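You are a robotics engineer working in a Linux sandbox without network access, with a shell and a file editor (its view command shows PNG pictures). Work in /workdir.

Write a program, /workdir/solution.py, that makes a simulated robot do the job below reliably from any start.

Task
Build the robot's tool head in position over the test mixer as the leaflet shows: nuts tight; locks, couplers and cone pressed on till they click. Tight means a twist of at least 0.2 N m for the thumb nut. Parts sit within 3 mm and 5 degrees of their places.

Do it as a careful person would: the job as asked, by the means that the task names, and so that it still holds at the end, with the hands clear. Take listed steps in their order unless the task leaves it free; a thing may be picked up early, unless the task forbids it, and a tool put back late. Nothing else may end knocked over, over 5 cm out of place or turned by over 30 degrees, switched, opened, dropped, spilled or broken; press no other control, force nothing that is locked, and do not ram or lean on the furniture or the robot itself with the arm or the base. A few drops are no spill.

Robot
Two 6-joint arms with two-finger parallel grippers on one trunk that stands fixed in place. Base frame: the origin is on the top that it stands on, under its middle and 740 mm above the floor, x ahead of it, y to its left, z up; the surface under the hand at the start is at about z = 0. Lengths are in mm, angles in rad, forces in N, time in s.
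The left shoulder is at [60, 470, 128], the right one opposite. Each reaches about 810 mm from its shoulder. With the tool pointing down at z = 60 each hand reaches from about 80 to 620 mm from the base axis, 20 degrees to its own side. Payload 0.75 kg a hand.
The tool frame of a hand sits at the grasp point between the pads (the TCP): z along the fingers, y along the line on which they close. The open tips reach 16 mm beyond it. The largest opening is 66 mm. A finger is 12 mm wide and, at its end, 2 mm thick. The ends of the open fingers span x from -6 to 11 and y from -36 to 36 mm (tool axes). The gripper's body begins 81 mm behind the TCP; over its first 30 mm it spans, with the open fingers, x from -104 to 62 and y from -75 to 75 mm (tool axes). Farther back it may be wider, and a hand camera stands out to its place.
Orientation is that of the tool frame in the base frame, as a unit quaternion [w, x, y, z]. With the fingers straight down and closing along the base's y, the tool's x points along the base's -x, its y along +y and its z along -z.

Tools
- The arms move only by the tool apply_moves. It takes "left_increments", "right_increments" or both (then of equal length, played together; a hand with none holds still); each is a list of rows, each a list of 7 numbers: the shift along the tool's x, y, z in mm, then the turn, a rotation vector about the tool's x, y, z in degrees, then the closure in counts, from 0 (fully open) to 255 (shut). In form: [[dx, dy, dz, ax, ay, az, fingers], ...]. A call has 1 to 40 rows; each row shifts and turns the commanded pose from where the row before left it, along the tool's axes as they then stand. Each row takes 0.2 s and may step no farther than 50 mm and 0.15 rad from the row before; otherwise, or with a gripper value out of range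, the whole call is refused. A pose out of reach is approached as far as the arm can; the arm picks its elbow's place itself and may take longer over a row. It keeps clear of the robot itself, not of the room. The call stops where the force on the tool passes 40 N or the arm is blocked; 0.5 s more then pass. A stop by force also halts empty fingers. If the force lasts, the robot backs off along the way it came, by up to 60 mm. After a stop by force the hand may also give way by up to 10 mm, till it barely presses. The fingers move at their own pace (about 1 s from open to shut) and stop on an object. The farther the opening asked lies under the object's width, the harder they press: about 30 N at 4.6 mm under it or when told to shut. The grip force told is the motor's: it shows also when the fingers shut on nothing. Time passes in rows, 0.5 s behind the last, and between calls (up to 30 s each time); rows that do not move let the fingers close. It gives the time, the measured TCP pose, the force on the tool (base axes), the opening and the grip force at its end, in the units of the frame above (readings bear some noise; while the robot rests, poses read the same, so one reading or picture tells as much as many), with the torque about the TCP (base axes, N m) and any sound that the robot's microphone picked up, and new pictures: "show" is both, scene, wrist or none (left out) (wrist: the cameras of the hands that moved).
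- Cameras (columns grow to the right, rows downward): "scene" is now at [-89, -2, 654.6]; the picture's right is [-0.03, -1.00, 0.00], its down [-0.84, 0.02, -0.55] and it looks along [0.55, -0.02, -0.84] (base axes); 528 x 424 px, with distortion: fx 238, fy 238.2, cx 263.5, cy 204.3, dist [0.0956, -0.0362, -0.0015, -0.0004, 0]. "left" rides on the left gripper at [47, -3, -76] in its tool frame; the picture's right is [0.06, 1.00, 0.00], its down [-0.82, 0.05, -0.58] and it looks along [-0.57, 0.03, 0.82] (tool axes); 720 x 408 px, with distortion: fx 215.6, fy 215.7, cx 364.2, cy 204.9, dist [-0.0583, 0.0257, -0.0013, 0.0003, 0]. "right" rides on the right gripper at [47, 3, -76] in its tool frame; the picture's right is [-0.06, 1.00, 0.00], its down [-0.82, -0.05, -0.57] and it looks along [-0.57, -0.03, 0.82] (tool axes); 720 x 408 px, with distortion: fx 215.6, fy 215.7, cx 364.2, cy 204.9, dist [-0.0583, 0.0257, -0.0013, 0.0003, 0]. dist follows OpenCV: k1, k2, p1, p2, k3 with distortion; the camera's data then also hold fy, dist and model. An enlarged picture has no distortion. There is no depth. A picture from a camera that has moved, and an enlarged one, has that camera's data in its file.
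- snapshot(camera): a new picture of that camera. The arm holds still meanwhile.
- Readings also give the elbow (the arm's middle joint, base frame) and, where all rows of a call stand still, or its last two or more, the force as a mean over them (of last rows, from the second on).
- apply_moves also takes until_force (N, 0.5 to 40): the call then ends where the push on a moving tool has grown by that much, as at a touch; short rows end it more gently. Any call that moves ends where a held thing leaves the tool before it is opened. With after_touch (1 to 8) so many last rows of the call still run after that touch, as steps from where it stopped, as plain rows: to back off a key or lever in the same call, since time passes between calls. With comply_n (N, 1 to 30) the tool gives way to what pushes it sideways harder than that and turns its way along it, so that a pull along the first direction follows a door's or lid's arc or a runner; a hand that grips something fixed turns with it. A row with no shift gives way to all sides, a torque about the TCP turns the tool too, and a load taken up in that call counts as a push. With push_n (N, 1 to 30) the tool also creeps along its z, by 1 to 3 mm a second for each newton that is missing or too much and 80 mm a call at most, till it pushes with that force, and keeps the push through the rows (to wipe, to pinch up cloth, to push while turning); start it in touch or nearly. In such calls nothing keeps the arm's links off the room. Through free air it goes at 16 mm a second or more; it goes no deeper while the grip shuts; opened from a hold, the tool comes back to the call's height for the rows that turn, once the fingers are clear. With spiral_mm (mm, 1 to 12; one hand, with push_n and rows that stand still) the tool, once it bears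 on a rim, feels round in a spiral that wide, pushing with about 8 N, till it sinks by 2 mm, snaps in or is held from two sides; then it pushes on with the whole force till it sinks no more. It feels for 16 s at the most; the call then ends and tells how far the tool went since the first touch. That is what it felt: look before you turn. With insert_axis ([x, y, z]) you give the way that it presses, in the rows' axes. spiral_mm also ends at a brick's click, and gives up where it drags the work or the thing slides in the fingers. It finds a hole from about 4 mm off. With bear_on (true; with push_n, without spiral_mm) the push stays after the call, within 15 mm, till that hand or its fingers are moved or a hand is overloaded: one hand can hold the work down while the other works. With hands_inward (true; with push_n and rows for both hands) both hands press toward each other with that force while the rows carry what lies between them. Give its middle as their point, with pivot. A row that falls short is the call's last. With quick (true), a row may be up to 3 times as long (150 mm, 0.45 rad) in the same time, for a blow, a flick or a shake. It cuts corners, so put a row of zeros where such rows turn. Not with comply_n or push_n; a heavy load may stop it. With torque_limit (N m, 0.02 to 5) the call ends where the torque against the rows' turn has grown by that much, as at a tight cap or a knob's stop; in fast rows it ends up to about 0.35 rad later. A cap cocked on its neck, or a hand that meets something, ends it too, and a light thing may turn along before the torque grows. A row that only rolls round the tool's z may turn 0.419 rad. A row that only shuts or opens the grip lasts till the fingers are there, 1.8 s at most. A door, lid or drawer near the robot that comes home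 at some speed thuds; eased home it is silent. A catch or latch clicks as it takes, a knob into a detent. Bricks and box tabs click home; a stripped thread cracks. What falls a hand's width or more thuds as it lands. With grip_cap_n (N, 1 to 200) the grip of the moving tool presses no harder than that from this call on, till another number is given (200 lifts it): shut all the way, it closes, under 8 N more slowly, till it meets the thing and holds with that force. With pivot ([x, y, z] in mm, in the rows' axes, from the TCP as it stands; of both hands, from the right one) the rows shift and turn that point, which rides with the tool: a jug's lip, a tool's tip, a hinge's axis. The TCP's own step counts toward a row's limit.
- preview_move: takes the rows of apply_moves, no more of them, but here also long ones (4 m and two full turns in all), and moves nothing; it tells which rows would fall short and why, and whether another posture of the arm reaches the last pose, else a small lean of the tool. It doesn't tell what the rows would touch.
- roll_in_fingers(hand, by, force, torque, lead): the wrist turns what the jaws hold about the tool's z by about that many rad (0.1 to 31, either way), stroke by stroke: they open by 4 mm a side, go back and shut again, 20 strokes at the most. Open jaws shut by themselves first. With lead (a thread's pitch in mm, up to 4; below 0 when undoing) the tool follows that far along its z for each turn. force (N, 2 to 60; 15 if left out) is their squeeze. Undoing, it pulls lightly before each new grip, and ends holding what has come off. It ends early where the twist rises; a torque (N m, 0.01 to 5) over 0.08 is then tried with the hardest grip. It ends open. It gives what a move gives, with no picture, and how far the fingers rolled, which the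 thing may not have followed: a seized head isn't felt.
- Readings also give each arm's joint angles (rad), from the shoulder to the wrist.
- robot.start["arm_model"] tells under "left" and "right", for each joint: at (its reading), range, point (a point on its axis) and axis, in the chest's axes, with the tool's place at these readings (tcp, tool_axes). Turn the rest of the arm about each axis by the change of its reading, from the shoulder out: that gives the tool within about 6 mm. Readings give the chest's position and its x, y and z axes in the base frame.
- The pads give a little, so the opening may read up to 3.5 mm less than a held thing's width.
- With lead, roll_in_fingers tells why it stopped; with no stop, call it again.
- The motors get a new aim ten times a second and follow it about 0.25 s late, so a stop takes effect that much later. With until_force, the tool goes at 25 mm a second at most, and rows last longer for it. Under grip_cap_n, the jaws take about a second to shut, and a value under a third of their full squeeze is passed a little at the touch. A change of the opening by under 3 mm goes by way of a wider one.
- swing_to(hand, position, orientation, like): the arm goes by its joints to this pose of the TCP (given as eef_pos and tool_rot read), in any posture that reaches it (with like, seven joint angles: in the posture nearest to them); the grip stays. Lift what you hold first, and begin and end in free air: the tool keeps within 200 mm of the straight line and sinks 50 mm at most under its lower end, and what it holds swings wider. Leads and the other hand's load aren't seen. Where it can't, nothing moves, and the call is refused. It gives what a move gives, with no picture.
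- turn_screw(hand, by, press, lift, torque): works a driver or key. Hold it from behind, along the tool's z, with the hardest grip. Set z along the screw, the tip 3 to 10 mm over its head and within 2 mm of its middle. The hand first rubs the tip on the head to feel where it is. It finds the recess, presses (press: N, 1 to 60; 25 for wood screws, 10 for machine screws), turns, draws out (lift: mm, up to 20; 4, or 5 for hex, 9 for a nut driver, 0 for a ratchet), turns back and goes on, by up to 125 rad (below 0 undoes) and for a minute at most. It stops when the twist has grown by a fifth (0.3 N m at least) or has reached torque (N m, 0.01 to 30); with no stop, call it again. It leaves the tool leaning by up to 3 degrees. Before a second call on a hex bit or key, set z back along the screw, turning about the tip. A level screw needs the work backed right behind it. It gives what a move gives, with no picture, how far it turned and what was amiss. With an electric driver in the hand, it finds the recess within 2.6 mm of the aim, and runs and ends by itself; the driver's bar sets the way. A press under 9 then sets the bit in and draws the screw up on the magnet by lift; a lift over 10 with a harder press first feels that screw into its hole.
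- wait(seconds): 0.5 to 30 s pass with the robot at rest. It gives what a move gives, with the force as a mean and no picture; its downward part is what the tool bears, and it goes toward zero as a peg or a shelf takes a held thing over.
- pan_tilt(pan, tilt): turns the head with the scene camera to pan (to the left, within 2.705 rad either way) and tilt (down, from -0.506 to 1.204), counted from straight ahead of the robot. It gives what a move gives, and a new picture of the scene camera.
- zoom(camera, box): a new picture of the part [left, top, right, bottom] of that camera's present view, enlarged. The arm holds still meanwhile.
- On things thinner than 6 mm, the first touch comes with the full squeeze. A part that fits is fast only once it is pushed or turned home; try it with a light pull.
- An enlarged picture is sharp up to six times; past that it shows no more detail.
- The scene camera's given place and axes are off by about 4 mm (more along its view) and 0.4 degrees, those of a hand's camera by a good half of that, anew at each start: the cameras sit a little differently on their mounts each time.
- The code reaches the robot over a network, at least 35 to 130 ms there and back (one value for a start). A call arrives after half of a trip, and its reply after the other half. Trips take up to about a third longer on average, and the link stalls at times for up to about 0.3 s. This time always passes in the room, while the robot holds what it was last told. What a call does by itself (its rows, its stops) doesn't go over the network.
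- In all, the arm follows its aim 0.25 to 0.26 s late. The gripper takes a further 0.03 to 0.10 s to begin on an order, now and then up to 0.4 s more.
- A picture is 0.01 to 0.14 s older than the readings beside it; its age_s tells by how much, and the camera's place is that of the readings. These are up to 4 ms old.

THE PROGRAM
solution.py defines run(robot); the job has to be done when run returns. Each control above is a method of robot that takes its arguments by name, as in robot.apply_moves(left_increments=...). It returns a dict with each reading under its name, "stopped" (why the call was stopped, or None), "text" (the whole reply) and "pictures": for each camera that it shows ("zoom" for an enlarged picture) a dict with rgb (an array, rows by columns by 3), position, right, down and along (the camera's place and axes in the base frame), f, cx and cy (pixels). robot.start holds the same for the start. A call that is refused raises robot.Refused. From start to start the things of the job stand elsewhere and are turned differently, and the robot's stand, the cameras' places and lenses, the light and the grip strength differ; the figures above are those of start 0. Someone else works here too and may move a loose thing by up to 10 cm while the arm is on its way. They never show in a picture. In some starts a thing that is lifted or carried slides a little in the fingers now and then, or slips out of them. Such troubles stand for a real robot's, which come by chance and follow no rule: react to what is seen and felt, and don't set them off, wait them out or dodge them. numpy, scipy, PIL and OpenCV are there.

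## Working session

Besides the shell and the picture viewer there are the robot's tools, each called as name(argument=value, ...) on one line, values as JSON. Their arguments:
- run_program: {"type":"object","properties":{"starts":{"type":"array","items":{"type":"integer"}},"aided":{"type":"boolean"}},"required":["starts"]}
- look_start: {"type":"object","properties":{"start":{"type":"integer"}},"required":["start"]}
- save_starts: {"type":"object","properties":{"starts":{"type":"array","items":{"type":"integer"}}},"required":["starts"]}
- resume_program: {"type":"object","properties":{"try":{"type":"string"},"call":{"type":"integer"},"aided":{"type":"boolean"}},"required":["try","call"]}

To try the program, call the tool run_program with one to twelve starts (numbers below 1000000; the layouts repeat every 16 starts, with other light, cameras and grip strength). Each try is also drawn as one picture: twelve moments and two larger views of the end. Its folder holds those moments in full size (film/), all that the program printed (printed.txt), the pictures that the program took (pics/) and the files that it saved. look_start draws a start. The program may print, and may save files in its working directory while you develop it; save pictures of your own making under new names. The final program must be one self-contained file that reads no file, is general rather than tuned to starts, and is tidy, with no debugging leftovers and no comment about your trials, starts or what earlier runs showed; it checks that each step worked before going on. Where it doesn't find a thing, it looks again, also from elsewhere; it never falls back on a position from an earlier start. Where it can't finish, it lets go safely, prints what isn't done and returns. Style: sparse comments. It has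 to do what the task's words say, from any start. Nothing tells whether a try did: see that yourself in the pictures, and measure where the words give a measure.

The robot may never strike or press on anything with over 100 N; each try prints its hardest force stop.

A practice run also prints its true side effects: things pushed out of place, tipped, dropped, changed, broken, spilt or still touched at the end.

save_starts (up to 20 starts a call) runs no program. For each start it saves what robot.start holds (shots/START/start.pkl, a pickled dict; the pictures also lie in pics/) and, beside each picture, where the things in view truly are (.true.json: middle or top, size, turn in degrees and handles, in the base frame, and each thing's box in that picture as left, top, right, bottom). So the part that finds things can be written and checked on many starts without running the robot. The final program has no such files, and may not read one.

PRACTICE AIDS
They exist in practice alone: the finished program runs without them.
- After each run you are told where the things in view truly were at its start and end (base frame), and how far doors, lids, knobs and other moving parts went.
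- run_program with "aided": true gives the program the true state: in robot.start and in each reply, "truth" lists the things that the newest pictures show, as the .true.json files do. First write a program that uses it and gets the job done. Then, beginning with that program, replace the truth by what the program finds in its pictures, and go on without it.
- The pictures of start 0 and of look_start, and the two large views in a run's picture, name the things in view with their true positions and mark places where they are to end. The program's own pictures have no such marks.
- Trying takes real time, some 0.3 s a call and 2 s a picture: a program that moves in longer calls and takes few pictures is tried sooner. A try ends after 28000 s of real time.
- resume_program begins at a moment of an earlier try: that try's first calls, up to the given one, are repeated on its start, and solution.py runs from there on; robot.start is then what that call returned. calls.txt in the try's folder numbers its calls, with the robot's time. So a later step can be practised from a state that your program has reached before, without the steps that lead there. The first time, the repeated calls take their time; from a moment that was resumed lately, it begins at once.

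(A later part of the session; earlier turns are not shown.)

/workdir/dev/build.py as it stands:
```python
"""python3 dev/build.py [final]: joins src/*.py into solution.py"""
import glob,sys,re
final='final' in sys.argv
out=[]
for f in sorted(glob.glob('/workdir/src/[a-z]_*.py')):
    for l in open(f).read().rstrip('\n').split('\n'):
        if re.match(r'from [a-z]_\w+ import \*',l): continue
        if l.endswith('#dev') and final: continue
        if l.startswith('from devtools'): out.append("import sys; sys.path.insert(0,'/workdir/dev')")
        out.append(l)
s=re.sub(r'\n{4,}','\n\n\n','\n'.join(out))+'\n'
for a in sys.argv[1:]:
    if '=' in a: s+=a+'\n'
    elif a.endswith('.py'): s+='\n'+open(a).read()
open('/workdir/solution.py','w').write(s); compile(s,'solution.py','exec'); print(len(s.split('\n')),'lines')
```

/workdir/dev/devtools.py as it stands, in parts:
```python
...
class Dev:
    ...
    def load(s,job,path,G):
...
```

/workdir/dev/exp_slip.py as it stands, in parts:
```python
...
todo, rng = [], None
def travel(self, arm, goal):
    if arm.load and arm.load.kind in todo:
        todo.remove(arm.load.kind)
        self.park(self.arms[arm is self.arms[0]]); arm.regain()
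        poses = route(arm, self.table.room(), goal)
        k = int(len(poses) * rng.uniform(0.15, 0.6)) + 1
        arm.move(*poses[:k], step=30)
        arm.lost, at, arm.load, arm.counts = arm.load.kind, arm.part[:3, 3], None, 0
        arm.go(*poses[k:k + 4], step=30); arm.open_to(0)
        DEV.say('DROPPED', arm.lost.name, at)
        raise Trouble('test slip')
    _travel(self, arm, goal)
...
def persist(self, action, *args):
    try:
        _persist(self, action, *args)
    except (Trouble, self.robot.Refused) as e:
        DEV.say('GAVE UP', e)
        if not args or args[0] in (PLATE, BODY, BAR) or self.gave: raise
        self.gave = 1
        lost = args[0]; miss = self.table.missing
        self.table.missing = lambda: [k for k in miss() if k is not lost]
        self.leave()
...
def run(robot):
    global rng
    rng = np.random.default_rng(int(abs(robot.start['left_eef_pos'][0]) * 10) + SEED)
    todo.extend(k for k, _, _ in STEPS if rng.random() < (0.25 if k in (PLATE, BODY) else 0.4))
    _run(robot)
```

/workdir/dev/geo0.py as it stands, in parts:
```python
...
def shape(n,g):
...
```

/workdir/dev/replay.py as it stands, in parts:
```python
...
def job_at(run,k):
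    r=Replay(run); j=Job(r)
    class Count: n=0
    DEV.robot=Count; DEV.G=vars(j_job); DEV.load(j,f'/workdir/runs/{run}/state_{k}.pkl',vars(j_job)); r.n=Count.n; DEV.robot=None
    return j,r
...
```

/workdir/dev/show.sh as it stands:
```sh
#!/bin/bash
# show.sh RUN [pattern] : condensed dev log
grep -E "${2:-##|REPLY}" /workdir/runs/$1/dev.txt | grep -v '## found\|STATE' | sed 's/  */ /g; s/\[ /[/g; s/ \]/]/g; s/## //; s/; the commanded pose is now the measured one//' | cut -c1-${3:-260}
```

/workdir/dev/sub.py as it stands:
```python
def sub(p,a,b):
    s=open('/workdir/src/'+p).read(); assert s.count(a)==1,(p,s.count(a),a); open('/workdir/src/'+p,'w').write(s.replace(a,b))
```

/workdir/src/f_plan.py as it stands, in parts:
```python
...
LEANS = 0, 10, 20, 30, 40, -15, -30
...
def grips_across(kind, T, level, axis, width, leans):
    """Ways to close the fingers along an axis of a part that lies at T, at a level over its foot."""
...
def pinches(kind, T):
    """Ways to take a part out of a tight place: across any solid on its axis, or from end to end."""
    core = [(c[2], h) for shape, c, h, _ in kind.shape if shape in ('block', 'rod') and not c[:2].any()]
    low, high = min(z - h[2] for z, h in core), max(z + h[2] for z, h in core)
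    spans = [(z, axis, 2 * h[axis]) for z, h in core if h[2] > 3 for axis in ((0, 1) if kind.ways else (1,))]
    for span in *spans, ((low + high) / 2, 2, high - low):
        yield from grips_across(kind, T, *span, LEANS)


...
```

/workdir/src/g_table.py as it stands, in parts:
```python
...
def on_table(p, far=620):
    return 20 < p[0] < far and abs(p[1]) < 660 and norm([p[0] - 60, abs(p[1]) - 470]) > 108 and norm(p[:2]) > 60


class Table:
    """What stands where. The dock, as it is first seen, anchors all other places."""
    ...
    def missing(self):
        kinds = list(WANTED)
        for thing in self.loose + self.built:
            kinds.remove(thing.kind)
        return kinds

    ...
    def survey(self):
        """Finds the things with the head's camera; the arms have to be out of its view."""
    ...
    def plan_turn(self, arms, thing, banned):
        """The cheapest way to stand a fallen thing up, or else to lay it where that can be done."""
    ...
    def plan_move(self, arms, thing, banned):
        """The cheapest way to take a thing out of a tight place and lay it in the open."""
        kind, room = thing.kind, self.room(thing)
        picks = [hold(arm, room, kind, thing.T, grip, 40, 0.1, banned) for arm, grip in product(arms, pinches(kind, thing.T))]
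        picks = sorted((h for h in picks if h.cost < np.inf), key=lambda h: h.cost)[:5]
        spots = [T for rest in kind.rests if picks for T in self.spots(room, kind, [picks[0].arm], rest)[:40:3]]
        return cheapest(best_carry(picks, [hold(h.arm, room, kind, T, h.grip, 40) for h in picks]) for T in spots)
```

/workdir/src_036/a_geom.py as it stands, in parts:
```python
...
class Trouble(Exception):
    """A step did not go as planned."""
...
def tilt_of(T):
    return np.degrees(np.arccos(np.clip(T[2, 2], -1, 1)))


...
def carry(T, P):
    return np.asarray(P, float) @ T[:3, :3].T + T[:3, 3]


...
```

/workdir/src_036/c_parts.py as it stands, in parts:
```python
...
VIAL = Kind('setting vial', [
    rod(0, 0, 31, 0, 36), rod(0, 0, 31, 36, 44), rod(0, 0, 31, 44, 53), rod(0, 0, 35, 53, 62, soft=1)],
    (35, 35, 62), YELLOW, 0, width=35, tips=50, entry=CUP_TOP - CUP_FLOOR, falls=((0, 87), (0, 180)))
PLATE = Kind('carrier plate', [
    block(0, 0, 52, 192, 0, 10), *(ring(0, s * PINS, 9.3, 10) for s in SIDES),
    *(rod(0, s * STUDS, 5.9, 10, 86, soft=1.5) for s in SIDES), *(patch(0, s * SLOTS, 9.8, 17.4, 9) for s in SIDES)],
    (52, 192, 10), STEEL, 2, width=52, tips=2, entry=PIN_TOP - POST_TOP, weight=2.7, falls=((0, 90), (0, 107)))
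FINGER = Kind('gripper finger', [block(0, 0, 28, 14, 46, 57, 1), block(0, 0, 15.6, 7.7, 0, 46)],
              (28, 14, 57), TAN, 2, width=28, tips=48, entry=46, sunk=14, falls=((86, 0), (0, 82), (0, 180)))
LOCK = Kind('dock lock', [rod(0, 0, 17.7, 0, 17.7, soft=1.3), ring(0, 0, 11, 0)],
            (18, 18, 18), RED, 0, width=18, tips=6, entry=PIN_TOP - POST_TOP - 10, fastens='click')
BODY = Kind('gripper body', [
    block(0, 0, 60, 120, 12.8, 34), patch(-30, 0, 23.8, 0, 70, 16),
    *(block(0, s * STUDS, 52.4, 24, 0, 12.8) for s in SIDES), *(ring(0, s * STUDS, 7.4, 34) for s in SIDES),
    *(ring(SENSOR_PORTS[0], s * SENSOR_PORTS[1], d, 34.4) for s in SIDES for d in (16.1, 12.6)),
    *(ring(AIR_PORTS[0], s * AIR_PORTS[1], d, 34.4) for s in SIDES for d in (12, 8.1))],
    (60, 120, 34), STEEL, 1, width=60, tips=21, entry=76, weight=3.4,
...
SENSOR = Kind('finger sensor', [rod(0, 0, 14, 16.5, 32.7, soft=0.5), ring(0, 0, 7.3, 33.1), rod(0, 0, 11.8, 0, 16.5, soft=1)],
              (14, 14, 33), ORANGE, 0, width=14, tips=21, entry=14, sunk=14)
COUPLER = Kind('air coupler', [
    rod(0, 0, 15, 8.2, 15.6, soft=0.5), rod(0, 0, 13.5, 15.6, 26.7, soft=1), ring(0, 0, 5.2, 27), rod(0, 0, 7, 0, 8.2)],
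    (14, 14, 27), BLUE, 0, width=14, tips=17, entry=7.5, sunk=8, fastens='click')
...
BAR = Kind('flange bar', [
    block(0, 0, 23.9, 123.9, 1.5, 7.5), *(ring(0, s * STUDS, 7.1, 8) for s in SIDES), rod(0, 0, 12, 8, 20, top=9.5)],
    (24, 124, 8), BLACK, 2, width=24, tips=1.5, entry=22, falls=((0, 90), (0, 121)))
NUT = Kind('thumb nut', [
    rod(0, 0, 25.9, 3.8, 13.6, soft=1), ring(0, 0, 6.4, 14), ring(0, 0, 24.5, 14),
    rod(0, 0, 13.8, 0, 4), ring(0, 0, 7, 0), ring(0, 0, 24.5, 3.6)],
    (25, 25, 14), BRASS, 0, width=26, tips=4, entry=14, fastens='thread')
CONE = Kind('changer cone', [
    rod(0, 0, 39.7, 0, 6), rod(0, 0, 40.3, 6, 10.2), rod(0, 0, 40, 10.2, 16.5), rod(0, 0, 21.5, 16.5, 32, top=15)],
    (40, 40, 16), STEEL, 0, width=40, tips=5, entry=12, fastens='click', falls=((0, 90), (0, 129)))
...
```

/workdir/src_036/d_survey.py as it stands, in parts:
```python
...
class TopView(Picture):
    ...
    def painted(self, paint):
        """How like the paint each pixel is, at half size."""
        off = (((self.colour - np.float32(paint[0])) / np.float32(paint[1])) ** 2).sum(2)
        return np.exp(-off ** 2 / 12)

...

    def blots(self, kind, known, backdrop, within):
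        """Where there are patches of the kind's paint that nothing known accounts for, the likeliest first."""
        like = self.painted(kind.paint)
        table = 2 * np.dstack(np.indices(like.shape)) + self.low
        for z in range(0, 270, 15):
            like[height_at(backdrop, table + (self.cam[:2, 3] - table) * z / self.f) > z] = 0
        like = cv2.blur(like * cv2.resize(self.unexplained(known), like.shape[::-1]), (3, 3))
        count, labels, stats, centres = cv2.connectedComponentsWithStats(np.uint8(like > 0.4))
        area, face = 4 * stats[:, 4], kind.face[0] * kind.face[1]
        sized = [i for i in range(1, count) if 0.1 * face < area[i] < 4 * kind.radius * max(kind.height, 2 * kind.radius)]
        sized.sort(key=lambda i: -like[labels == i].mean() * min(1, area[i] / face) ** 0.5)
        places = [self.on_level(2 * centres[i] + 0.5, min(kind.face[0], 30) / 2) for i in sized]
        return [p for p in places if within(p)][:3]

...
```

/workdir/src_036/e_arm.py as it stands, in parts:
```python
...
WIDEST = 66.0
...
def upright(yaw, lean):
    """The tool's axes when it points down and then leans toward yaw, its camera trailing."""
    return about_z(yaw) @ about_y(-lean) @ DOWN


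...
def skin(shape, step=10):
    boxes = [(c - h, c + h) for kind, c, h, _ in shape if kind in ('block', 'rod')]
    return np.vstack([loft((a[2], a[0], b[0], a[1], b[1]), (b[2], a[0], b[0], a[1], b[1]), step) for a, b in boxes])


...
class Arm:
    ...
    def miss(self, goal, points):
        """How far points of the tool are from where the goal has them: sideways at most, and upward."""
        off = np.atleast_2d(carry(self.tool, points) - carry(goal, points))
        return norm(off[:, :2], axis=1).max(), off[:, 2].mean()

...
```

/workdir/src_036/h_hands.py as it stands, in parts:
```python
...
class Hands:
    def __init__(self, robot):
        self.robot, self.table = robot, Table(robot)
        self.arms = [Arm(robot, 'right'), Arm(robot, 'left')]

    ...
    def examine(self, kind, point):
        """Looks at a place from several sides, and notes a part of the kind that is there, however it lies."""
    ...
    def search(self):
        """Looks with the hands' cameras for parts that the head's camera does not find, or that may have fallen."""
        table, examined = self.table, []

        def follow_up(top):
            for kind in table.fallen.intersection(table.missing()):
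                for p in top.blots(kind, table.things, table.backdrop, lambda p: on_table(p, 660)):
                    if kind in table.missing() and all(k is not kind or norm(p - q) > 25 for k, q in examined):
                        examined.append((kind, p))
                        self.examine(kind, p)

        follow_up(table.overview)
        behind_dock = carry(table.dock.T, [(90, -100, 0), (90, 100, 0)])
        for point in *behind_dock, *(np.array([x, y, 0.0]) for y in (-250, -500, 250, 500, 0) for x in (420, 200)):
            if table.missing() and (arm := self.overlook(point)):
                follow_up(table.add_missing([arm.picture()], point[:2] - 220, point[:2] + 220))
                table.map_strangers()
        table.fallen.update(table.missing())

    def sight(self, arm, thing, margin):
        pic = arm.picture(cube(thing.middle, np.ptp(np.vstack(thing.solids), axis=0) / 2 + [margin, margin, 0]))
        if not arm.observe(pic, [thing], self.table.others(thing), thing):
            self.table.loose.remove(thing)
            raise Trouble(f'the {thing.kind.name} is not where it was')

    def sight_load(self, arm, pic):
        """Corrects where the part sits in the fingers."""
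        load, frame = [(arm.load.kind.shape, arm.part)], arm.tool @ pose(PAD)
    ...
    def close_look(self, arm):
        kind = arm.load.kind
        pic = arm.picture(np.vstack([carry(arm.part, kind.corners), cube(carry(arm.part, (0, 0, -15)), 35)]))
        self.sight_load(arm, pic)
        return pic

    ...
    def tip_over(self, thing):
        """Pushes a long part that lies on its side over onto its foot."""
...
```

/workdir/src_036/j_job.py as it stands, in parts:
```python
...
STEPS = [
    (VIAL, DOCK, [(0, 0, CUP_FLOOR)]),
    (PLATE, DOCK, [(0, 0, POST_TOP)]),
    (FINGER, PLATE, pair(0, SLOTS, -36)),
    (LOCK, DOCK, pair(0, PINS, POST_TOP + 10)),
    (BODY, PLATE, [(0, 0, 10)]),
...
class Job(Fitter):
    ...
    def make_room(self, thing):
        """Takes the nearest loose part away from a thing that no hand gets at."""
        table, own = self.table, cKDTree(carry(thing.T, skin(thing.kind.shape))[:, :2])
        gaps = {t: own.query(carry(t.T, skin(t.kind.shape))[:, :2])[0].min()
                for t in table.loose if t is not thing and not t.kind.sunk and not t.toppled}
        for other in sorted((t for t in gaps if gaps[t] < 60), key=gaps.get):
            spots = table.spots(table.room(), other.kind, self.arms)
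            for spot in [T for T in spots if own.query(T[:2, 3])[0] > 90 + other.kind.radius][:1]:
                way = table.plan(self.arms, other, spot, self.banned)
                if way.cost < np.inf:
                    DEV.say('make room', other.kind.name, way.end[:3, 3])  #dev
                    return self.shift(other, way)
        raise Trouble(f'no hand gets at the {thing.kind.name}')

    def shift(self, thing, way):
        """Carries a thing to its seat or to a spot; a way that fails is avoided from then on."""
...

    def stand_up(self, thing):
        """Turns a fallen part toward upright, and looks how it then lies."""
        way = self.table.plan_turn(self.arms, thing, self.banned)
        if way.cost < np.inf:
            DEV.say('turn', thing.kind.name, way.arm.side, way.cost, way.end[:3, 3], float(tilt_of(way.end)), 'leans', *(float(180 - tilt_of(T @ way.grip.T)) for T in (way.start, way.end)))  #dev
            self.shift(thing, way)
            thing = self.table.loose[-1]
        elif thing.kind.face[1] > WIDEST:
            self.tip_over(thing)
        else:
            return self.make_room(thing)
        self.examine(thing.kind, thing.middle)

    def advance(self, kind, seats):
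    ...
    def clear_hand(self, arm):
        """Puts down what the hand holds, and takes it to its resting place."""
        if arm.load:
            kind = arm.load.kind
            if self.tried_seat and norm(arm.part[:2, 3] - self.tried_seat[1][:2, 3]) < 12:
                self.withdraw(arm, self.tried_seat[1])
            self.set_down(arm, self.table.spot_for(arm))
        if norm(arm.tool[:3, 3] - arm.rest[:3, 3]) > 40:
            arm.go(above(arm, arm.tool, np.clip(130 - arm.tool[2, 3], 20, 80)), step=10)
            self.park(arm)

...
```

```bash
cd /workdir && PYTHONPATH=dev python3 - <<'E'
from sub import sub
sub('f_plan.py','''    core = [(c[2], h) for shape, c, h, _ in kind.shape if shape in ('block', 'rod') and not c[:2].any()]
    low, high = min(z - h[2] for z, h in core), max(z + h[2] for z, h in core)
    spans = [(z, axis, 2 * h[axis]) for z, h in core if h[2] > 3 for axis in ((0, 1) if kind.ways else (1,))]
    for span in *spans, ((low + high) / 2, 2, high - low):
        yield from grips_across(kind, T, *span, LEANS)
''','''    core = [(c[2], h) for form, c, h, _ in kind.shape if form in ('block', 'rod') and not c[:2].any()]
    low, high = min(z - h[2] for z, h in core), max(z + h[2] for z, h in core)
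    for z, h in core:
        for axis, width in (enumerate(2 * h[:2]) if kind.ways else [(1, h[0] + h[1])]) if h[2] > 3 else ():
            yield from grips_across(kind, T, z, axis, width, LEANS)
    yield from grips_across(kind, T, (low + high) / 2, 2, high - low, LEANS)
''')
sub('j_job.py','''        """Takes the nearest loose part away from a thing that no hand gets at."""
        table, own = self.table, cKDTree(carry(thing.T, skin(thing.kind.shape))[:, :2])
''','''        """Takes a thing that is hard to get at into the open, or else the nearest loose part away from it."""
        table, own = self.table, cKDTree(carry(thing.T, skin(thing.kind.shape))[:, :2])
        if (way := table.plan_move(self.arms, thing, self.banned)).cost < np.inf:
            return self.rearrange(thing, way)
''')
sub('j_job.py','''    def stand_up(self, thing):
        """Turns a fallen part toward upright, and looks how it then lies."""
        way = self.table.plan_turn(self.arms, thing, self.banned)
        if way.cost < np.inf:
            DEV.say('turn', thing.kind.name, way.arm.side, way.cost, way.end[:3, 3], float(tilt_of(way.end)), 'leans', *(float(180 - tilt_of(T @ way.grip.T)) for T in (way.start, way.end)))  #dev
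            self.shift(thing, way)
            thing = self.table.loose[-1]
        elif thing.kind.face[1] > WIDEST:
            self.tip_over(thing)
        else:
            return self.make_room(thing)
        self.examine(thing.kind, thing.middle)
''','''    def rearrange(self, thing, way):
        """Lays a thing on a spot, and looks how it then lies."""
        DEV.say('turn', thing.kind.name, way.arm.side, way.cost, float(way.grip.width), way.end[:3, 3], float(tilt_of(way.end)), 'leans', *(float(180 - tilt_of(T @ way.grip.T)) for T in (way.start, way.end)))  #dev
        self.shift(thing, way)
        self.examine(thing.kind, self.table.loose[-1].middle)

    def stand_up(self, thing):
        """Turns a fallen part toward upright."""
        if (way := self.table.plan_turn(self.arms, thing, self.banned)).cost < np.inf:
            self.rearrange(thing, way)
        elif thing.kind.face[1] > WIDEST:
            self.tip_over(thing)
            self.examine(thing.kind, thing.middle)
        else:
            self.make_room(thing)
''')
sub('j_job.py','''            kind = arm.load.kind
            if self.tried_seat and''','''            if self.tried_seat and''')
sub('d_survey.py','''    def blots(self, kind, known, backdrop, within):
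        """Where there are patches of the kind's paint that nothing known accounts for, the likeliest first."""
        like = self.painted(kind.paint)
''','''    def blots(self, kind, known, backdrop, within, any_paint):
        """Where there are patches that may be of this kind and that nothing known accounts for, the likeliest first."""
        like = self.painted(kind.paint)
        if any_paint:
            like = np.maximum(like, 0.7 * cv2.resize(np.float32(~self.bare), like.shape[::-1]))
''')
sub('h_hands.py','''        def follow_up(top):
            for kind in table.fallen.intersection(table.missing()):
                for p in top.blots(kind, table.things, table.backdrop, lambda p: on_table(p, 660)):
''','''        def follow_up(top, any_paint=False):
            for kind in table.fallen.intersection(table.missing()):
                for p in top.blots(kind, table.things, table.backdrop, lambda p: on_table(p, 660), any_paint):
''')
sub('h_hands.py','''        table.fallen.update(table.missing())
''','''        table.fallen.update(table.missing())
        follow_up(table.overview, any_paint=True)
''')
sub('h_hands.py','''            self.table.loose.remove(thing)
            raise Trouble(f'the {thing.kind.name} is not where it was')
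''','''            self.table.loose.remove(thing)
            self.table.fallen.update(self.strayed & {thing.kind})
            self.strayed.add(thing.kind)
            raise Trouble(f'the {thing.kind.name} is not where it was')
''')
sub('h_hands.py','''        self.robot, self.table = robot, Table(robot)
''','''        self.robot, self.table, self.strayed = robot, Table(robot), set()
''')
E
cd dev; cat > t18.py <<'E'
from replay import *
j,r=job_at('036_start10',6)
t=j.table
r.n=376; t.gazes=cycle([(0,1)])
t.loose.remove(next(x for x in t.loose if x.kind is COUPLER and x.T[0,3]>300)); t.fallen.add(COUPLER)
t.survey()
print([x.kind.name for x in t.loose])
for k in (COUPLER,SENSOR,NUT,VIAL,FINGER,BAR):
  for a in (0,1): print(k.name,a,t.overview.blots(k,t.things,t.backdrop,lambda p:on_table(p,660),a))
E
python3 t18.py
```

```text
['air coupler', 'flange bar', 'changer cone', 'thumb nut', 'thumb nut', 'spacer sleeve', 'spacer sleeve']
air coupler 0 []
air coupler 1 [array([ 189.6, -377.4,    7. ])]
finger sensor 0 []
finger sensor 1 [array([ 189.5, -377.4,    7. ])]
thumb nut 0 [array([ 189.3, -377.3,   12.5])]
thumb nut 1 [array([ 187.2, -374.4,   12.5])]
setting vial 0 []
setting vial 1 [array([ 186. , -372.8,   15. ])]
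gripper finger 0 []
gripper finger 1 [array([ 186.7, -373.7,   14. ])]
flange bar 0 [array([297.2, -50.1,  12. ]), array([ 299. , -148.3,   12. ])]
flange bar 1 [array([263.1, -88.4,  12. ]), array([ 289.3, -348.9,   12. ]), array([ 187.3, -374.3,   12. ])]
```

```bash
cd /workdir && python3 - <<'E'
s=open('dev/exp_slip.py').read()
s=s.replace("""        k = int(len(poses) * rng.uniform(0.15, 0.6)) + 1
""","""        k = int(len(poses) * rng.uniform(0.15, 0.6)) + 1
        if GAP:
            y = self.table.dock.T[1, 3] - rng.uniform(105, 165)
            k = int(np.argmin([abs(T[1, 3] - y) for T in poses])) + 1
""")
s=s.replace("self.table.missing = lambda: [k for k in miss() if k is not lost]","self.table.missing = lambda: [k for i, k in enumerate(miss()) if k is not lost or lost in miss()[:i]]")
s=s.replace("""    todo.extend(k for k, _, _ in STEPS if rng.random() < (0.25 if k in (PLATE, BODY) else 0.4))
""","""    todo.extend(k for k, _, _ in STEPS if rng.random() < (0.25 if k in (PLATE, BODY) else 0.4))
    if GAP: todo[:] = [k for k in (FINGER, SENSOR, COUPLER, LOCK, NUT, CONE) if rng.random() < (0.9 if k.sunk else 0.4)]
""")
open('dev/exp_slip.py','w').write(s)
E
python3 dev/build.py SEED=3 GAP=1 ATTEMPTS=4 dev/exp_slip.py
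```

```text
2132 lines
```

run_program(starts=[18,19,20,21,23,24], aided=true)

```text
start 18: the program ran to its end; ended at 1474 s after 764 calls; force stops 0; side effects: none; picture: runs/037_start18/film.png
truly, at the start (base frame, mm): setting vial middle [237.0, 107.0, 31.0], turned -95.0 degrees; carrier plate middle [348.0, 143.0, 43.0], turned -79.0 degrees; gripper finger middle [265.0, -285.0, 35.0], turned -90.0 degrees; gripper finger middle [265.0, -340.0, 35.0], turned -90.0 degrees; gripper body middle [147.0, 141.0, 17.0], turned -78.0 degrees; finger sensor middle [325.0, -285.0, 23.0], turned -90.0 degrees; spacer sleeve middle [385.0, 292.0, 10.0], turned -79.0 degrees; finger sensor middle [325.0, -340.0, 23.0], turned -90.0 degrees; spacer sleeve middle [202.0, 302.0, 10.0], turned -60.0 degrees; flange bar middle [491.0, 106.0, 10.0], turned -53.0 degrees; air coupler middle [265.0, -405.0, 26.0], turned -90.0 degrees; thumb nut middle [272.0, -529.0, 7.0], turned -113.0 degrees; dock lock middle [453.0, -266.0, 9.0], turned -98.0 degrees; air coupler middle [325.0, -405.0, 26.0], turned -90.0 degrees; thumb nut middle [370.0, -549.0, 7.0], turned -57.0 degrees; dock lock middle [377.0, -384.0, 9.0], turned -115.0 degrees
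truly, at the end (base frame, mm): setting vial middle [291.0, -99.0, 47.0], turned -96.0 degrees; carrier plate middle [290.0, -101.0, 137.0], turned -90.0 degrees; gripper finger middle [291.0, -124.0, 87.0], turned 90.0 degrees; gripper finger middle [291.0, -77.0, 87.0], turned 90.0 degrees; gripper body middle [290.0, -100.0, 121.0], turned -90.0 degrees; finger sensor middle [312.0, -79.0, 141.0], turned 0.0 degrees; spacer sleeve middle [290.0, -148.0, 148.0], turned -103.0 degrees; finger sensor middle [312.0, -120.0, 141.0], turned -59.0 degrees; spacer sleeve middle [290.0, -52.0, 148.0], turned -50.0 degrees; flange bar middle [291.0, -100.0, 168.0], turned -90.0 degrees; air coupler middle [269.0, -80.0, 144.0], turned -60.0 degrees; thumb nut middle [290.0, -53.0, 179.0], turned -17.0 degrees; dock lock middle [290.0, -18.0, 113.0], turned -53.0 degrees; air coupler middle [269.0, -120.0, 144.0], turned 77.0 degrees; thumb nut middle [290.0, -149.0, 179.0], turned -13.0 degrees; dock lock middle [290.0, -182.0, 113.0], turned -41.0 degrees

start 19: the program ran to its end; ended at 1936 s after 982 calls; force stops 0; side effects: none; picture: runs/037_start19/film.png
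truly, at the start (base frame, mm): setting vial middle [240.0, 61.0, 31.0], turned -91.0 degrees; carrier plate middle [325.0, 120.0, 43.0], turned -81.0 degrees; gripper finger middle [265.0, -285.0, 35.0], turned -90.0 degrees; gripper finger middle [265.0, -340.0, 35.0], turned -90.0 degrees; gripper body middle [141.0, 107.0, 17.0], turned -77.0 degrees; finger sensor middle [325.0, -285.0, 23.0], turned -90.0 degrees; spacer sleeve middle [225.0, 192.0, 10.0], turned -98.0 degrees; finger sensor middle [325.0, -340.0, 23.0], turned -90.0 degrees; spacer sleeve middle [242.0, 273.0, 10.0], turned -121.0 degrees; flange bar middle [497.0, 56.0, 10.0], turned -128.0 degrees; air coupler middle [265.0, -405.0, 26.0], turned -90.0 degrees; thumb nut middle [171.0, -398.0, 7.0], turned -116.0 degrees; dock lock middle [436.0, -196.0, 9.0], turned -55.0 degrees; air coupler middle [325.0, -405.0, 26.0], turned -90.0 degrees; thumb nut middle [205.0, -453.0, 7.0], turned -57.0 degrees; dock lock middle [438.0, -295.0, 9.0], turned -73.0 degrees
truly, at the end (base frame, mm): setting vial middle [291.0, -99.0, 47.0], turned -107.0 degrees; carrier plate middle [290.0, -100.0, 137.0], turned -90.0 degrees; gripper body middle [291.0, -99.0, 121.0], turned -90.0 degrees; finger sensor middle [311.0, -79.0, 141.0], turned 65.0 degrees; spacer sleeve middle [291.0, -147.0, 148.0], turned -95.0 degrees; finger sensor middle [313.0, -119.0, 141.0], turned -91.0 degrees; spacer sleeve middle [290.0, -52.0, 148.0], turned -99.0 degrees; flange bar middle [290.0, -99.0, 168.0], turned 90.0 degrees; air coupler middle [269.0, -119.0, 144.0], turned -15.0 degrees; thumb nut middle [291.0, -148.0, 179.0], turned -85.0 degrees; dock lock middle [290.0, -182.0, 113.0], turned -27.0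 degrees; air coupler middle [269.0, -79.0, 144.0], turned 168.0 degrees; thumb nut middle [290.0, -52.0, 179.0], turned -14.0 degrees; dock lock middle [290.0, -18.0, 113.0], turned -148.0 degrees; changer cone middle [290.0, -99.0, 182.0], turned -9.0 degrees; tool head leaflet middle [606.0, -412.0, 133.0], turned -83.0 degrees

start 20: the program ran to its end; ended at 1422 s after 722 calls; force stops 0; side effects: none; picture: runs/037_start20/film.png
truly, at the start (base frame, mm): setting vial middle [321.0, 17.0, 31.0], turned -113.0 degrees; carrier plate middle [304.0, 197.0, 43.0], turned -94.0 degrees; gripper finger middle [215.0, -235.0, 35.0], turned -90.0 degrees; gripper finger middle [215.0, -290.0, 35.0], turned -90.0 degrees; gripper body middle [117.0, 188.0, 17.0], turned -107.0 degrees; finger sensor middle [275.0, -235.0, 23.0], turned -90.0 degrees; spacer sleeve middle [177.0, 315.0, 10.0], turned -100.0 degrees; finger sensor middle [275.0, -290.0, 23.0], turned -90.0 degrees; spacer sleeve middle [226.0, 392.0, 10.0], turned -93.0 degrees; flange bar middle [411.0, 82.0, 10.0], turned -76.0 degrees; air coupler middle [215.0, -355.0, 26.0], turned -90.0 degrees; thumb nut middle [76.0, -334.0, 7.0], turned -58.0 degrees; dock lock middle [350.0, -121.0, 9.0], turned -110.0 degrees; air coupler middle [275.0, -355.0, 26.0], turned -90.0 degrees; thumb nut middle [262.0, -449.0, 7.0], turned -129.0 degrees; dock lock middle [327.0, -300.0, 9.0], turned -69.0 degrees
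truly, at the end (base frame, mm): setting vial middle [241.0, -49.0, 47.0], turned -113.0 degrees; carrier plate middle [239.0, -50.0, 137.0], turned 90.0 degrees; gripper body middle [239.0, -49.0, 121.0], turned -90.0 degrees; finger sensor middle [261.0, -69.0, 141.0], turned -105.0 degrees; spacer sleeve middle [239.0, -1.0, 148.0], turned -99.0 degrees; finger sensor middle [261.0, -28.0, 141.0], turned -132.0 degrees; spacer sleeve middle [239.0, -97.0, 148.0], turned -3.0 degrees; flange bar middle [240.0, -49.0, 168.0], turned -90.0 degrees; air coupler middle [215.0, -355.0, 26.0], turned -90.0 degrees; thumb nut middle [239.0, -98.0, 179.0], turned -110.0 degrees; dock lock middle [240.0, -132.0, 113.0], turned -34.0 degrees; air coupler middle [266.0, -194.0, 7.0], turned 56.0 degrees; thumb nut middle [239.0, -2.0, 179.0], turned -98.0 degrees; dock lock middle [240.0, 32.0, 113.0], turned 23.0 degrees; changer cone middle [240.0, -49.0, 182.0], turned -62.0 degrees; tool head leaflet middle [515.0, -406.0, 133.0], turned -86.0 degrees

start 21: the program ran to its end; ended at 1867 s after 897 calls; force stops 1, the hardest at 44 N; side effects: none; picture: runs/037_start21/film.png
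truly, at the start (base frame, mm): setting vial middle [378.0, -53.0, 31.0], turned -74.0 degrees; carrier plate middle [341.0, 95.0, 43.0], turned -105.0 degrees; gripper finger middle [265.0, -335.0, 35.0], turned -90.0 degrees; gripper finger middle [265.0, -390.0, 35.0], turned -90.0 degrees; gripper body middle [209.0, 151.0, 17.0], turned -79.0 degrees; finger sensor middle [325.0, -335.0, 23.0], turned -90.0 degrees; spacer sleeve middle [365.0, 303.0, 10.0], turned -125.0 degrees; finger sensor middle [325.0, -390.0, 23.0], turned -90.0 degrees; spacer sleeve middle [449.0, 204.0, 10.0], turned -89.0 degrees; flange bar middle [505.0, 110.0, 10.0], turned -65.0 degrees; air coupler middle [265.0, -455.0, 26.0], turned -90.0 degrees; thumb nut middle [244.0, -542.0, 7.0], turned -82.0 degrees; dock lock middle [339.0, -269.0, 9.0], turned -116.0 degrees; air coupler middle [325.0, -455.0, 26.0], turned -90.0 degrees; thumb nut middle [398.0, -582.0, 7.0], turned -67.0 degrees; dock lock middle [381.0, -291.0, 9.0], turned -104.0 degrees
truly, at the end (base frame, mm): setting vial middle [290.0, -150.0, 47.0], turned -58.0 degrees; carrier plate middle [291.0, -149.0, 137.0], turned -90.0 degrees; gripper finger middle [265.0, -335.0, 35.0], turned -90.0 degrees; gripper finger middle [133.0, -146.0, 6.0], turned 180.0 degrees; gripper body middle [291.0, -149.0, 121.0], turned -90.0 degrees; finger sensor middle [312.0, -168.0, 141.0], turned -173.0 degrees; spacer sleeve middle [291.0, -101.0, 148.0], turned -157.0 degrees; finger sensor middle [312.0, -128.0, 141.0], turned 15.0 degrees; spacer sleeve middle [291.0, -197.0, 148.0], turned -87.0 degrees; flange bar middle [291.0, -149.0, 168.0], turned -90.0 degrees; air coupler middle [269.0, -169.0, 144.0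], turned 0.0 degrees; thumb nut middle [291.0, -197.0, 179.0], turned 37.0 degrees; dock lock middle [290.0, -232.0, 113.0], turned -161.0 degrees; air coupler middle [269.0, -129.0, 144.0], turned -62.0 degrees; thumb nut middle [291.0, -101.0, 179.0], turned 47.0 degrees; dock lock middle [290.0, -68.0, 113.0], turned -172.0 degrees

start 23: the program ran to its end; ended at 1052 s after 502 calls; force stops 0; side effects: none; picture: runs/037_start23/film.png
truly, at the start (base frame, mm): setting vial middle [291.0, 47.0, 31.0], turned -90.0 degrees; carrier plate middle [327.0, 185.0, 43.0], turned -94.0 degrees; gripper finger middle [265.0, -285.0, 35.0], turned -90.0 degrees; gripper finger middle [265.0, -340.0, 35.0], turned -90.0 degrees; gripper body middle [120.0, 49.0, 17.0], turned -109.0 degrees; finger sensor middle [325.0, -285.0, 23.0], turned -90.0 degrees; spacer sleeve middle [232.0, 251.0, 10.0], turned -112.0 degrees; finger sensor middle [325.0, -340.0, 23.0], turned -90.0 degrees; spacer sleeve middle [418.0, 309.0, 10.0], turned -74.0 degrees; flange bar middle [424.0, 20.0, 10.0], turned -87.0 degrees; air coupler middle [265.0, -405.0, 26.0], turned -90.0 degrees; thumb nut middle [215.0, -441.0, 7.0], turned -128.0 degrees; dock lock middle [402.0, -268.0, 9.0], turned -51.0 degrees; air coupler middle [325.0, -405.0, 26.0], turned -90.0 degrees; thumb nut middle [356.0, -555.0, 7.0], turned -93.0 degrees; dock lock middle [415.0, -343.0, 9.0], turned -62.0 degrees
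truly, at the end (base frame, mm): setting vial middle [291.0, -99.0, 47.0], turned -105.0 degrees; carrier plate middle [290.0, -100.0, 137.0], turned 90.0 degrees; gripper finger middle [265.0, -285.0, 35.0], turned -90.0 degrees; gripper finger middle [307.0, -246.0, 6.0], turned -167.0 degrees; gripper body middle [290.0, -101.0, 121.0], turned -90.0 degrees; finger sensor middle [312.0, -80.0, 141.0], turned -38.0 degrees; spacer sleeve middle [232.0, 251.0, 10.0], turned -112.0 degrees; finger sensor middle [311.0, -121.0, 141.0], turned -90.0 degrees; spacer sleeve middle [418.0, 309.0, 10.0], turned -74.0 degrees; flange bar middle [424.0, 20.0, 10.0], turned -87.0 degrees; air coupler middle [265.0, -405.0, 26.0], turned -90.0 degrees; thumb nut middle [215.0, -441.0, 7.0], turned -128.0 degrees; dock lock middle [290.0, -182.0, 113.0], turned -2.0 degrees; air coupler middle [241.0, -233.0, 8.0], turned -24.0 degrees; thumb nut middle [356.0, -555.0, 7.0], turned -93.0 degrees; dock lock middle [290.0, -18.0, 113.0], turned -29.0 degrees
Stopped because no hand gets at the air coupler. Not mounted or not fast: 2 gripper finger, 2 air coupler, 2 spacer sleeve, 1 flange bar, 2 thumb nut, 1 changer cone

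start 24: the program ran to its end; ended at 743 s after 356 calls; force stops 0; side effects: none; picture: runs/037_start24/film.png
truly, at the start (base frame, mm): setting vial middle [255.0, 42.0, 31.0], turned -117.0 degrees; carrier plate middle [349.0, 182.0, 43.0], turned -100.0 degrees; gripper finger middle [265.0, -285.0, 35.0], turned -90.0 degrees; gripper finger middle [265.0, -340.0, 35.0], turned -90.0 degrees; gripper body middle [142.0, 102.0, 17.0], turned -73.0 degrees; finger sensor middle [325.0, -285.0, 23.0], turned -90.0 degrees; spacer sleeve middle [138.0, 229.0, 10.0], turned -62.0 degrees; finger sensor middle [325.0, -340.0, 23.0], turned -90.0 degrees; spacer sleeve middle [232.0, 354.0, 10.0], turned -65.0 degrees; flange bar middle [558.0, 31.0, 10.0], turned -100.0 degrees; air coupler middle [265.0, -405.0, 26.0], turned -90.0 degrees; thumb nut middle [192.0, -496.0, 7.0], turned -97.0 degrees; dock lock middle [343.0, -224.0, 9.0], turned -89.0 degrees; air coupler middle [325.0, -405.0, 26.0], turned -90.0 degrees; thumb nut middle [302.0, -484.0, 7.0], turned -66.0 degrees; dock lock middle [428.0, -333.0, 9.0], turned -60.0 degrees
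truly, at the end (base frame, mm): setting vial middle [291.0, -101.0, 47.0], turned -147.0 degrees; carrier plate middle [289.0, -100.0, 137.0], turned -90.0 degrees; gripper finger middle [289.0, -77.0, 87.0], turned 90.0 degrees; gripper finger middle [289.0, -124.0, 87.0], turned 91.0 degrees; gripper body middle [289.0, -100.0, 121.0], turned -90.0 degrees; finger sensor middle [325.0, -285.0, 23.0], turned -90.0 degrees; spacer sleeve middle [138.0, 229.0, 10.0], turned -62.0 degrees; finger sensor middle [331.0, -222.0, 7.0], turned -78.0 degrees; spacer sleeve middle [232.0, 354.0, 10.0], turned -65.0 degrees; flange bar middle [558.0, 31.0, 10.0], turned -100.0 degrees; air coupler middle [249.0, -251.0, 8.0], turned -60.0 degrees; thumb nut middle [192.0, -496.0, 7.0], turned -97.0 degrees; dock lock middle [290.0, -182.0, 113.0], turned 92.0 degrees; air coupler middle [325.0, -405.0, 26.0], turned -90.0 degrees; thumb nut middle [302.0, -484.0, 7.0], turned -66.0 degrees; dock lock middle [290.0, -18.0, 113.0], turned -29.0 degrees
Stopped because no hand gets at the air coupler. Not mounted or not fast: 2 finger sensor, 2 air coupler, 2 spacer sleeve, 1 flange bar, 2 thumb nut, 1 changer cone
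```

```bash
cd /workdir; for s in 18 19 20 21 23 24; do echo "== $s"; dev/show.sh 037_start$s 'DROPPED|examined|   truth|TROUBLE|GAVE|make room|## turn|REPLY stop' 130 | grep -v "test slip" | uniq -f1 | head -42; done
```

```text
== 18
[140] DROPPED gripper finger [272.2 -257.5 99.7]
[154] examined gripper finger [294.4 -270.2 14.] 0.00 [273.1 -254.7 0.] [-0. -0. 1.]
[155] truth [265.0, -285.0, 35.0] 0
[155] truth [275.0, -247.0, 29.0] 0
[365] DROPPED air coupler [231.1 -244.9 140.2]
[379] examined air coupler [208.3 -226.8 7.] 90.00 [224.8 -238.4 7.5] [-0.8 0.6 -0.]
[380] truth [216.0, -223.0, 8.0] 95
[380] turn air coupler right 3.04 14.00 [135. -150. 0.] 0.00 leans 45.00 45.00
[404] examined air coupler [134.2 -149.9 13.3] 0.00 [134.7 -149.7 0.] [0. 0. 1.]
[405] truth [136.0, -142.0, 14.0] 0
[589] DROPPED thumb nut [284.5 -262.7 163.7]
[603] examined thumb nut [288.1 -347.7 12.5] 180.00 [279.6 -340.7 33.6] [-0. 0. -1.]
[604] truth [282.0, -334.0, 27.0] 180
[604] turn thumb nut right 6.05 26.00 [410. -393.2 12.9] 90.00 leans 40.00 50.00
[627] examined thumb nut [409.5 -401.4 12.9] 90.00 [409.2 -392.9 13.] [0. -1. -0.]
[628] truth [412.0, -393.0, 14.0] 90
[628] turn thumb nut right 1.52 26.00 [135. -175. 0.] 0.00 leans 50.00 40.00
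[655] examined thumb nut [135. -174.6 6.8] 0.00 [135.8 -174.4 -0.] [-0. 0. 1.]
[656] truth [137.0, -167.0, 7.0] 0
[721] DROPPED changer cone [359.1 -270.3 141.9]
[735] examined changer cone [489. -270. 15.] 0.00 [486.4 -269.1 -0.] [0. 0. 1.]
== 19
[130] DROPPED gripper finger [271.2 -248.1 97.4]
[144] examined gripper finger [218.9 -248.6 14.] 82.00 [252.7 -246.1 13.7] [-1. -0. 0.1]
[145] truth [265.0, -285.0, 35.0] 0
[145] truth [230.0, -247.0, 12.0] 83
[145] turn gripper finger right 1.50 14.00 [185. -175. 0.] 0.00 leans 40.00 42.00
[169] examined gripper finger [186.6 -173.9 28.5] 0.00 [189.7 -173.7 0.] [-0. -0. 1.]
[170] truth [195.0, -175.0, 29.0] 0
[202] TROUBLE the gripper finger has slid too far in the fingers
[248] TROUBLE the gripper finger is not where it was
[262] examined gripper finger [132.9 -121.8 14.] 86.00 [134.6 -154.5 3.8] [0. 1. 0.1]
[263] truth [139.0, -127.0, 6.0] 86
[263] turn gripper finger right 4.96 28.00 [188.4 -175. 3.8] 86.00 leans 0.00 0.00
[286] examined gripper finger [159.8 -174.7 5.8] 86.00 [186.6 -174.9 3.8] [-1. 0. 0.1]
[287] truth [163.0, -176.0, 6.0] 86
[287] turn gripper finger right 1.46 28.00 [110. -150. 0.] 0.00 leans 45.00 41.00
[312] examined gripper finger [110.8 -151.7 28.5] 0.00 [110.1 -151.6 0.] [-0. 0. 1.]
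[313] truth [115.0, -153.0, 29.0] 0
[355] DROPPED dock lock [432.2 -196.1 50.4]
[369] examined dock lock [434.4 -196.7 9.] 0.00 [431.7 -196. 0.] [0. 0. 1.]
[370] truth [438.0, -196.0, 9.0] 0
[470] DROPPED finger sensor [346.3 -207.7 107.9]
[484] examined finger sensor [419.2 -221.1 7.] 90.00 [440.5 -225.2 7.] [-1. 0.2 -0.]
[485] truth [430.0, -223.0, 7.0] 90
[485] turn finger sensor right 7.06 14.00 [385. -416.4 7.] 90.00 leans 20.00 20.00
[509] examined finger sensor [386. -399.9 7.] 90.00 [385.2 -415.5 7.] [0. 1. -0.]
[510] truth [392.0, -400.0, 7.0] 90
[510] turn finger sensor right 2.03 14.00 [135. -150. 0.] 0.00 leans 45.00 45.00
[535] examined finger sensor [135.1 -149.8 16.4] 0.00 [133.9 -150.6 0.] [0. 0. 1.]
[536] truth [139.0, -151.0, 17.0] 0
[598] DROPPED air coupler [291.4 -243.8 120.2]
[612] examined air coupler [319.3 -247.4 7.] 90.00 [292.4 -246.4 13.5] [1. -0.1 -0.]
[613] truth [312.0, -247.0, 8.0] 90
[613] turn air coupler right 4.81 26.70 [110. -138.3 7.5] 90.00 leans 15.00 0.00
[629] TROUBLE the fingers did not close well on the air coupler
[643] examined air coupler [313.4 -247. 7.] 90.00 [287.5 -244.6 7.5] [1. -0.1 0.]
[644] truth [306.0, -246.0, 7.0] 90
[644] turn air coupler right 4.66 26.70 [385. -413.4 7.5] 90.00 leans 10.00 5.00
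[668] examined air coupler [385.7 -400. 7.5] 90.00 [385.3 -413. 7.5] [0. 1. 0.]
[669] truth [392.0, -400.0, 7.0] 90
[669] turn air coupler right 2.03 14.00 [135. -150. 0.] 0.00 leans 45.00 45.00
[695] examined air coupler [135.3 -148.7 13.3] 0.00 [135.1 -148.3 0.] [0. 0. 1.]
[696] truth [140.0, -149.0, 14.0] 0
== 20
[123] DROPPED gripper finger [219.6 -195.7 91.3]
[137] examined gripper finger [237. -206.4 14.] 0.00 [219.5 -194.4 0.] [-0. 0. 1.]
[138] truth [215.0, -235.0, 35.0] 0
[138] truth [223.0, -196.0, 29.0] 0
[298] DROPPED finger sensor [287.3 -206.5 98.3]
[312] examined finger sensor [290.4 -187.7 7.] 90.00 [289.6 -211.3 7.] [0. 1. 0.]
[313] truth [275.0, -235.0, 23.0] 0
[313] truth [293.0, -198.0, 10.0] 100
[313] turn finger sensor right 8.00 14.00 [335. -316.4 7.] 90.00 leans 20.00 20.00
[338] examined finger sensor [335.7 -300.2 7.] 90.00 [335.5 -321.3 7.] [-0. 1. -0.]
[339] truth [340.0, -307.0, 7.0] 90
[339] turn finger sensor right 2.13 14.00 [110. -125. 0.] 0.00 leans 40.00 50.00
[363] examined finger sensor [110.2 -123.9 16.4] 0.00 [110.5 -126. 0.] [0. 0. 1.]
[364] truth [114.0, -127.0, 17.0] 0
[428] DROPPED air coupler [240.3 -173.7 137.9]
[442] examined air coupler [275.1 -195.6 7.] 90.00 [253.6 -181.4 13.5] [0.8 -0.6 -0.]
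[443] truth [268.0, -190.0, 8.0] 95
[443] turn air coupler right 2.14 7.00 [110. -138.3 7.5] 90.00 leans 15.00 15.00
[451] REPLY stopped in row 4 (right hand): the held thing left the tool
[451] TROUBLE the air coupler slipped from the fingers
[466] examined air coupler [274.8 -198. 7.] 90.00 [253.2 -183. 7.5] [0.8 -0.6 -0.]
[467] truth [268.0, -192.0, 8.0] 95
[467] turn air coupler right 8.64 7.00 [110. -138.3 7.5] 90.00 leans 15.00 15.00
[477] TROUBLE the fingers did not close well on the air coupler
[491] examined air coupler [273.5 -198.1 7.] 90.00 [251.9 -184.6 7.5] [0.8 -0.6 0.]
[492] truth [266.0, -194.0, 7.0] 90
[492] TROUBLE no hand gets at the air coupler
[492] GAVE UP no hand gets at the air coupler
[525] TROUBLE the spacer sleeve is not where it was
[655] REPLY stopped in row 5 (right hand): the held thing left the tool
[655] TROUBLE the thumb nut slipped from the fingers
[670] examined thumb nut [108.6 -150.5 12.5] 0.00 [109.5 -149.7 -0.] [0. 0. 1.]
[671] truth [112.0, -153.0, 7.0] 0
== 21
[120] DROPPED gripper finger [273.6 -262.1 131.2]
[136] examined gripper finger [357.6 -225.9 14.] 97.64 [328.4 -240.1 20.3] [0.9 0.4 -0.1]
[137] truth [357.0, -222.0, 13.0] 99
[137] turn gripper finger right 3.96 28.00 [185. -150. 0.] 0.00 leans 40.00 57.64
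[145] TROUBLE the gripper finger slipped from the fingers
[146] REPLY stopped in row 3 (right hand): the held thing left the tool
[160] examined gripper finger [384.8 -216.5 14.] 86.00 [337.3 -239.8 3.8] [0.8 0.6 0.1]
[161] truth [363.0, -219.0, 12.0] 101
[161] turn gripper finger right 7.37 28.00 [185. -150. 0.] 0.00 leans 35.00 51.00
[189] examined gripper finger [185.8 -149.8 28.5] 86.00 [154.7 -151. 3.8] [1. -0. 0.1]
[190] truth [185.0, -147.0, 6.0] 86
[190] turn gripper finger right 8.71 28.00 [130.1 -129.9 3.8] 86.00 leans 20.00 20.00
[193] TROUBLE the gripper finger is not where it was
[208] examined gripper finger [138. -206.7 14.] 86.00 [108.3 -206.5 3.8] [1. -0. 0.1]
[209] truth [138.0, -203.0, 6.0] 86
[209] turn gripper finger right 5.29 28.00 [163.4 -150. 3.8] 86.00 leans 0.00 0.00
[233] examined gripper finger [135.1 -150.3 5.8] 86.00 [164.3 -151.4 3.8] [-1. 0. 0.1]
[234] truth [138.0, -147.0, 6.0] 86
[234] turn gripper finger right 1.47 28.00 [135. -150. 0.] 0.00 leans 45.00 41.00
[245] REPLY stopped in row 5 (right hand): the held thing left the tool
[245] TROUBLE the gripper finger slipped from the fingers
[245] GAVE UP the gripper finger slipped from the fingers
[265] DROPPED dock lock [367.5 -261.5 71.9]
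[281] examined dock lock [367.9 -262. 9.] 0.00 [367.5 -262.1 0.] [0. 0. 1.]
[282] truth [341.0, -270.0, 9.0] 0
[282] truth [370.0, -257.0, 9.0] 0
[394] DROPPED finger sensor [336.9 -315.3 88.8]
[408] examined finger sensor [409.6 -296.9 7.] 90.00 [398.7 -318.6 7.] [0.4 0.9 0.]
[409] truth [407.0, -298.0, 7.0] 90
[409] turn finger sensor right 1.66 14.00 [385. -275. 0.] 0.00 leans 35.00 55.00
[433] examined finger sensor [385.2 -274.9 16.3] 0.00 [384.7 -275.8 0.] [0. 0. 1.]
[434] truth [388.0, -270.0, 17.0] 0
[492] DROPPED air coupler [224. -286.4 139.9]
[506] examined air coupler [254.2 -261.4 7.] 90.00 [241.7 -276.6 17.5] [0.3 1. 0.]
[507] truth [248.0, -259.0, 18.0] 95
[507] turn air coupler right 3.23 7.00 [410. -386.6 7.5] 90.00 leans 15.00 15.00
[518] TROUBLE the fingers did not close well on the air coupler
[532] examined air coupler [256.7 -263.6 7.] 90.00 [242.9 -277.8 17.5] [0.3 1. -0.]
[533] truth [249.0, -260.0, 17.0] 90
[533] turn air coupler right 4.44 7.00 [400.6 -359.4 7.5] 90.00 leans 10.00 10.00
[545] REPLY stopped in row 4 (right hand): the force on the tool passed its limit at 44 N (the readings are from after the stop)
[545] TROUBLE the right arm was held up: stopped in row 4 (right hand): the force on the tool passed its limit at 44 N (the readin
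== 23
[123] DROPPED gripper finger [273.7 -251.7 97.7]
[137] examined gripper finger [307.8 -244.4 14.] 86.00 [280.9 -251.2 3.8] [1. 0.2 0.1]
[138] truth [265.0, -285.0, 35.0] 0
[138] truth [310.0, -244.0, 6.0] 86
[138] make room dock lock [185. 0. 0.]
[141] TROUBLE the dock lock is not where it was
[148] TROUBLE no hand gets at the gripper finger
[153] GAVE UP no hand gets at the gripper finger
[166] DROPPED dock lock [342.4 -250.7 108.5]
[180] examined dock lock [445.7 -269. 9.] 180.00 [444.2 -267.1 17.7] [-0. -0. -1.]
[181] truth [469.0, -299.0, 9.0] 0
[181] truth [446.0, -267.0, 9.0] 180
[181] turn dock lock right 8.78 18.00 [385. -341.1 8.8] 90.00 leans 50.00 40.00
[207] examined dock lock [385. -350.4 8.8] 90.00 [384.2 -341.4 8.8] [-0. -1. 0.]
[208] truth [385.0, -351.0, 9.0] 90
[208] turn dock lock right 2.32 18.00 [135. -150. 0.] 0.00 leans 35.00 55.00
[233] examined dock lock [134.3 -150.6 8.8] 0.00 [134.3 -151.2 0.] [0. 0. 1.]
[234] truth [135.0, -148.0, 9.0] 0
[293] REPLY stopped in row 5 (right hand): the held thing left the tool
[293] TROUBLE the gripper body slipped from the fingers
[308] examined gripper body [131.7 48.4 15.] 0.00 [125.5 47.7 -0.] [-0. 0. 1.]
[309] truth [126.0, 50.0, 17.0] 0
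[355] DROPPED finger sensor [342.4 -241.9 92.1]
[369] examined finger sensor [429.3 -244.1 7.] 90.00 [402.1 -248.6 7.] [1. 0.2 0.]
[370] truth [419.0, -245.0, 7.0] 90
[370] turn finger sensor right 5.57 14.00 [201.3 -175. 7.] 90.00 leans 0.00 0.00
[394] examined finger sensor [185.4 -175.3 7.] 90.00 [202.4 -174.8 7.] [-1. -0. -0.]
[395] truth [187.0, -173.0, 7.0] 90
[395] turn finger sensor right 1.51 14.00 [135. -150. 0.] 0.00 leans 45.00 45.00
[419] examined finger sensor [135.4 -150.1 16.4] 0.00 [134.9 -152.4 0.] [-0. 0. 1.]
[420] truth [136.0, -149.0, 17.0] 0
[475] DROPPED air coupler [227.2 -264.7 132.9]
[489] examined air coupler [246. -227.4 7.] 90.00 [235.3 -246.9 7.5] [0.4 0.9 -0.]
[490] truth [241.0, -233.0, 8.0] 90
[490] TROUBLE no hand gets at the air coupler
[502] GAVE UP no hand gets at the air coupler
== 24
[126] DROPPED gripper finger [279.6 -236.8 118.2]
[140] examined gripper finger [303.2 -252.6 14.] 0.00 [278.8 -236.2 0.] [0. 0. 1.]
[141] truth [265.0, -285.0, 35.0] 0
[141] truth [276.0, -232.0, 29.0] 0
[288] DROPPED finger sensor [359.7 -220.4 113.4]
[304] examined finger sensor [325.2 -228. 7.] 90.00 [349.2 -222.6 7.] [-1. -0.2 -0.]
[305] truth [325.0, -285.0, 23.0] 0
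[305] truth [331.0, -222.0, 7.0] 90
[305] TROUBLE no hand gets at the finger sensor
[317] GAVE UP no hand gets at the finger sensor
[329] DROPPED air coupler [247.7 -214.3 144.7]
[343] examined air coupler [260.7 -250.3 7.] 90.00 [241.4 -262.4 7.5] [0.8 0.6 -0.]
[344] truth [249.0, -251.0, 8.0] 95
[344] TROUBLE no hand gets at the air coupler
[356] GAVE UP no hand gets at the air coupler
```

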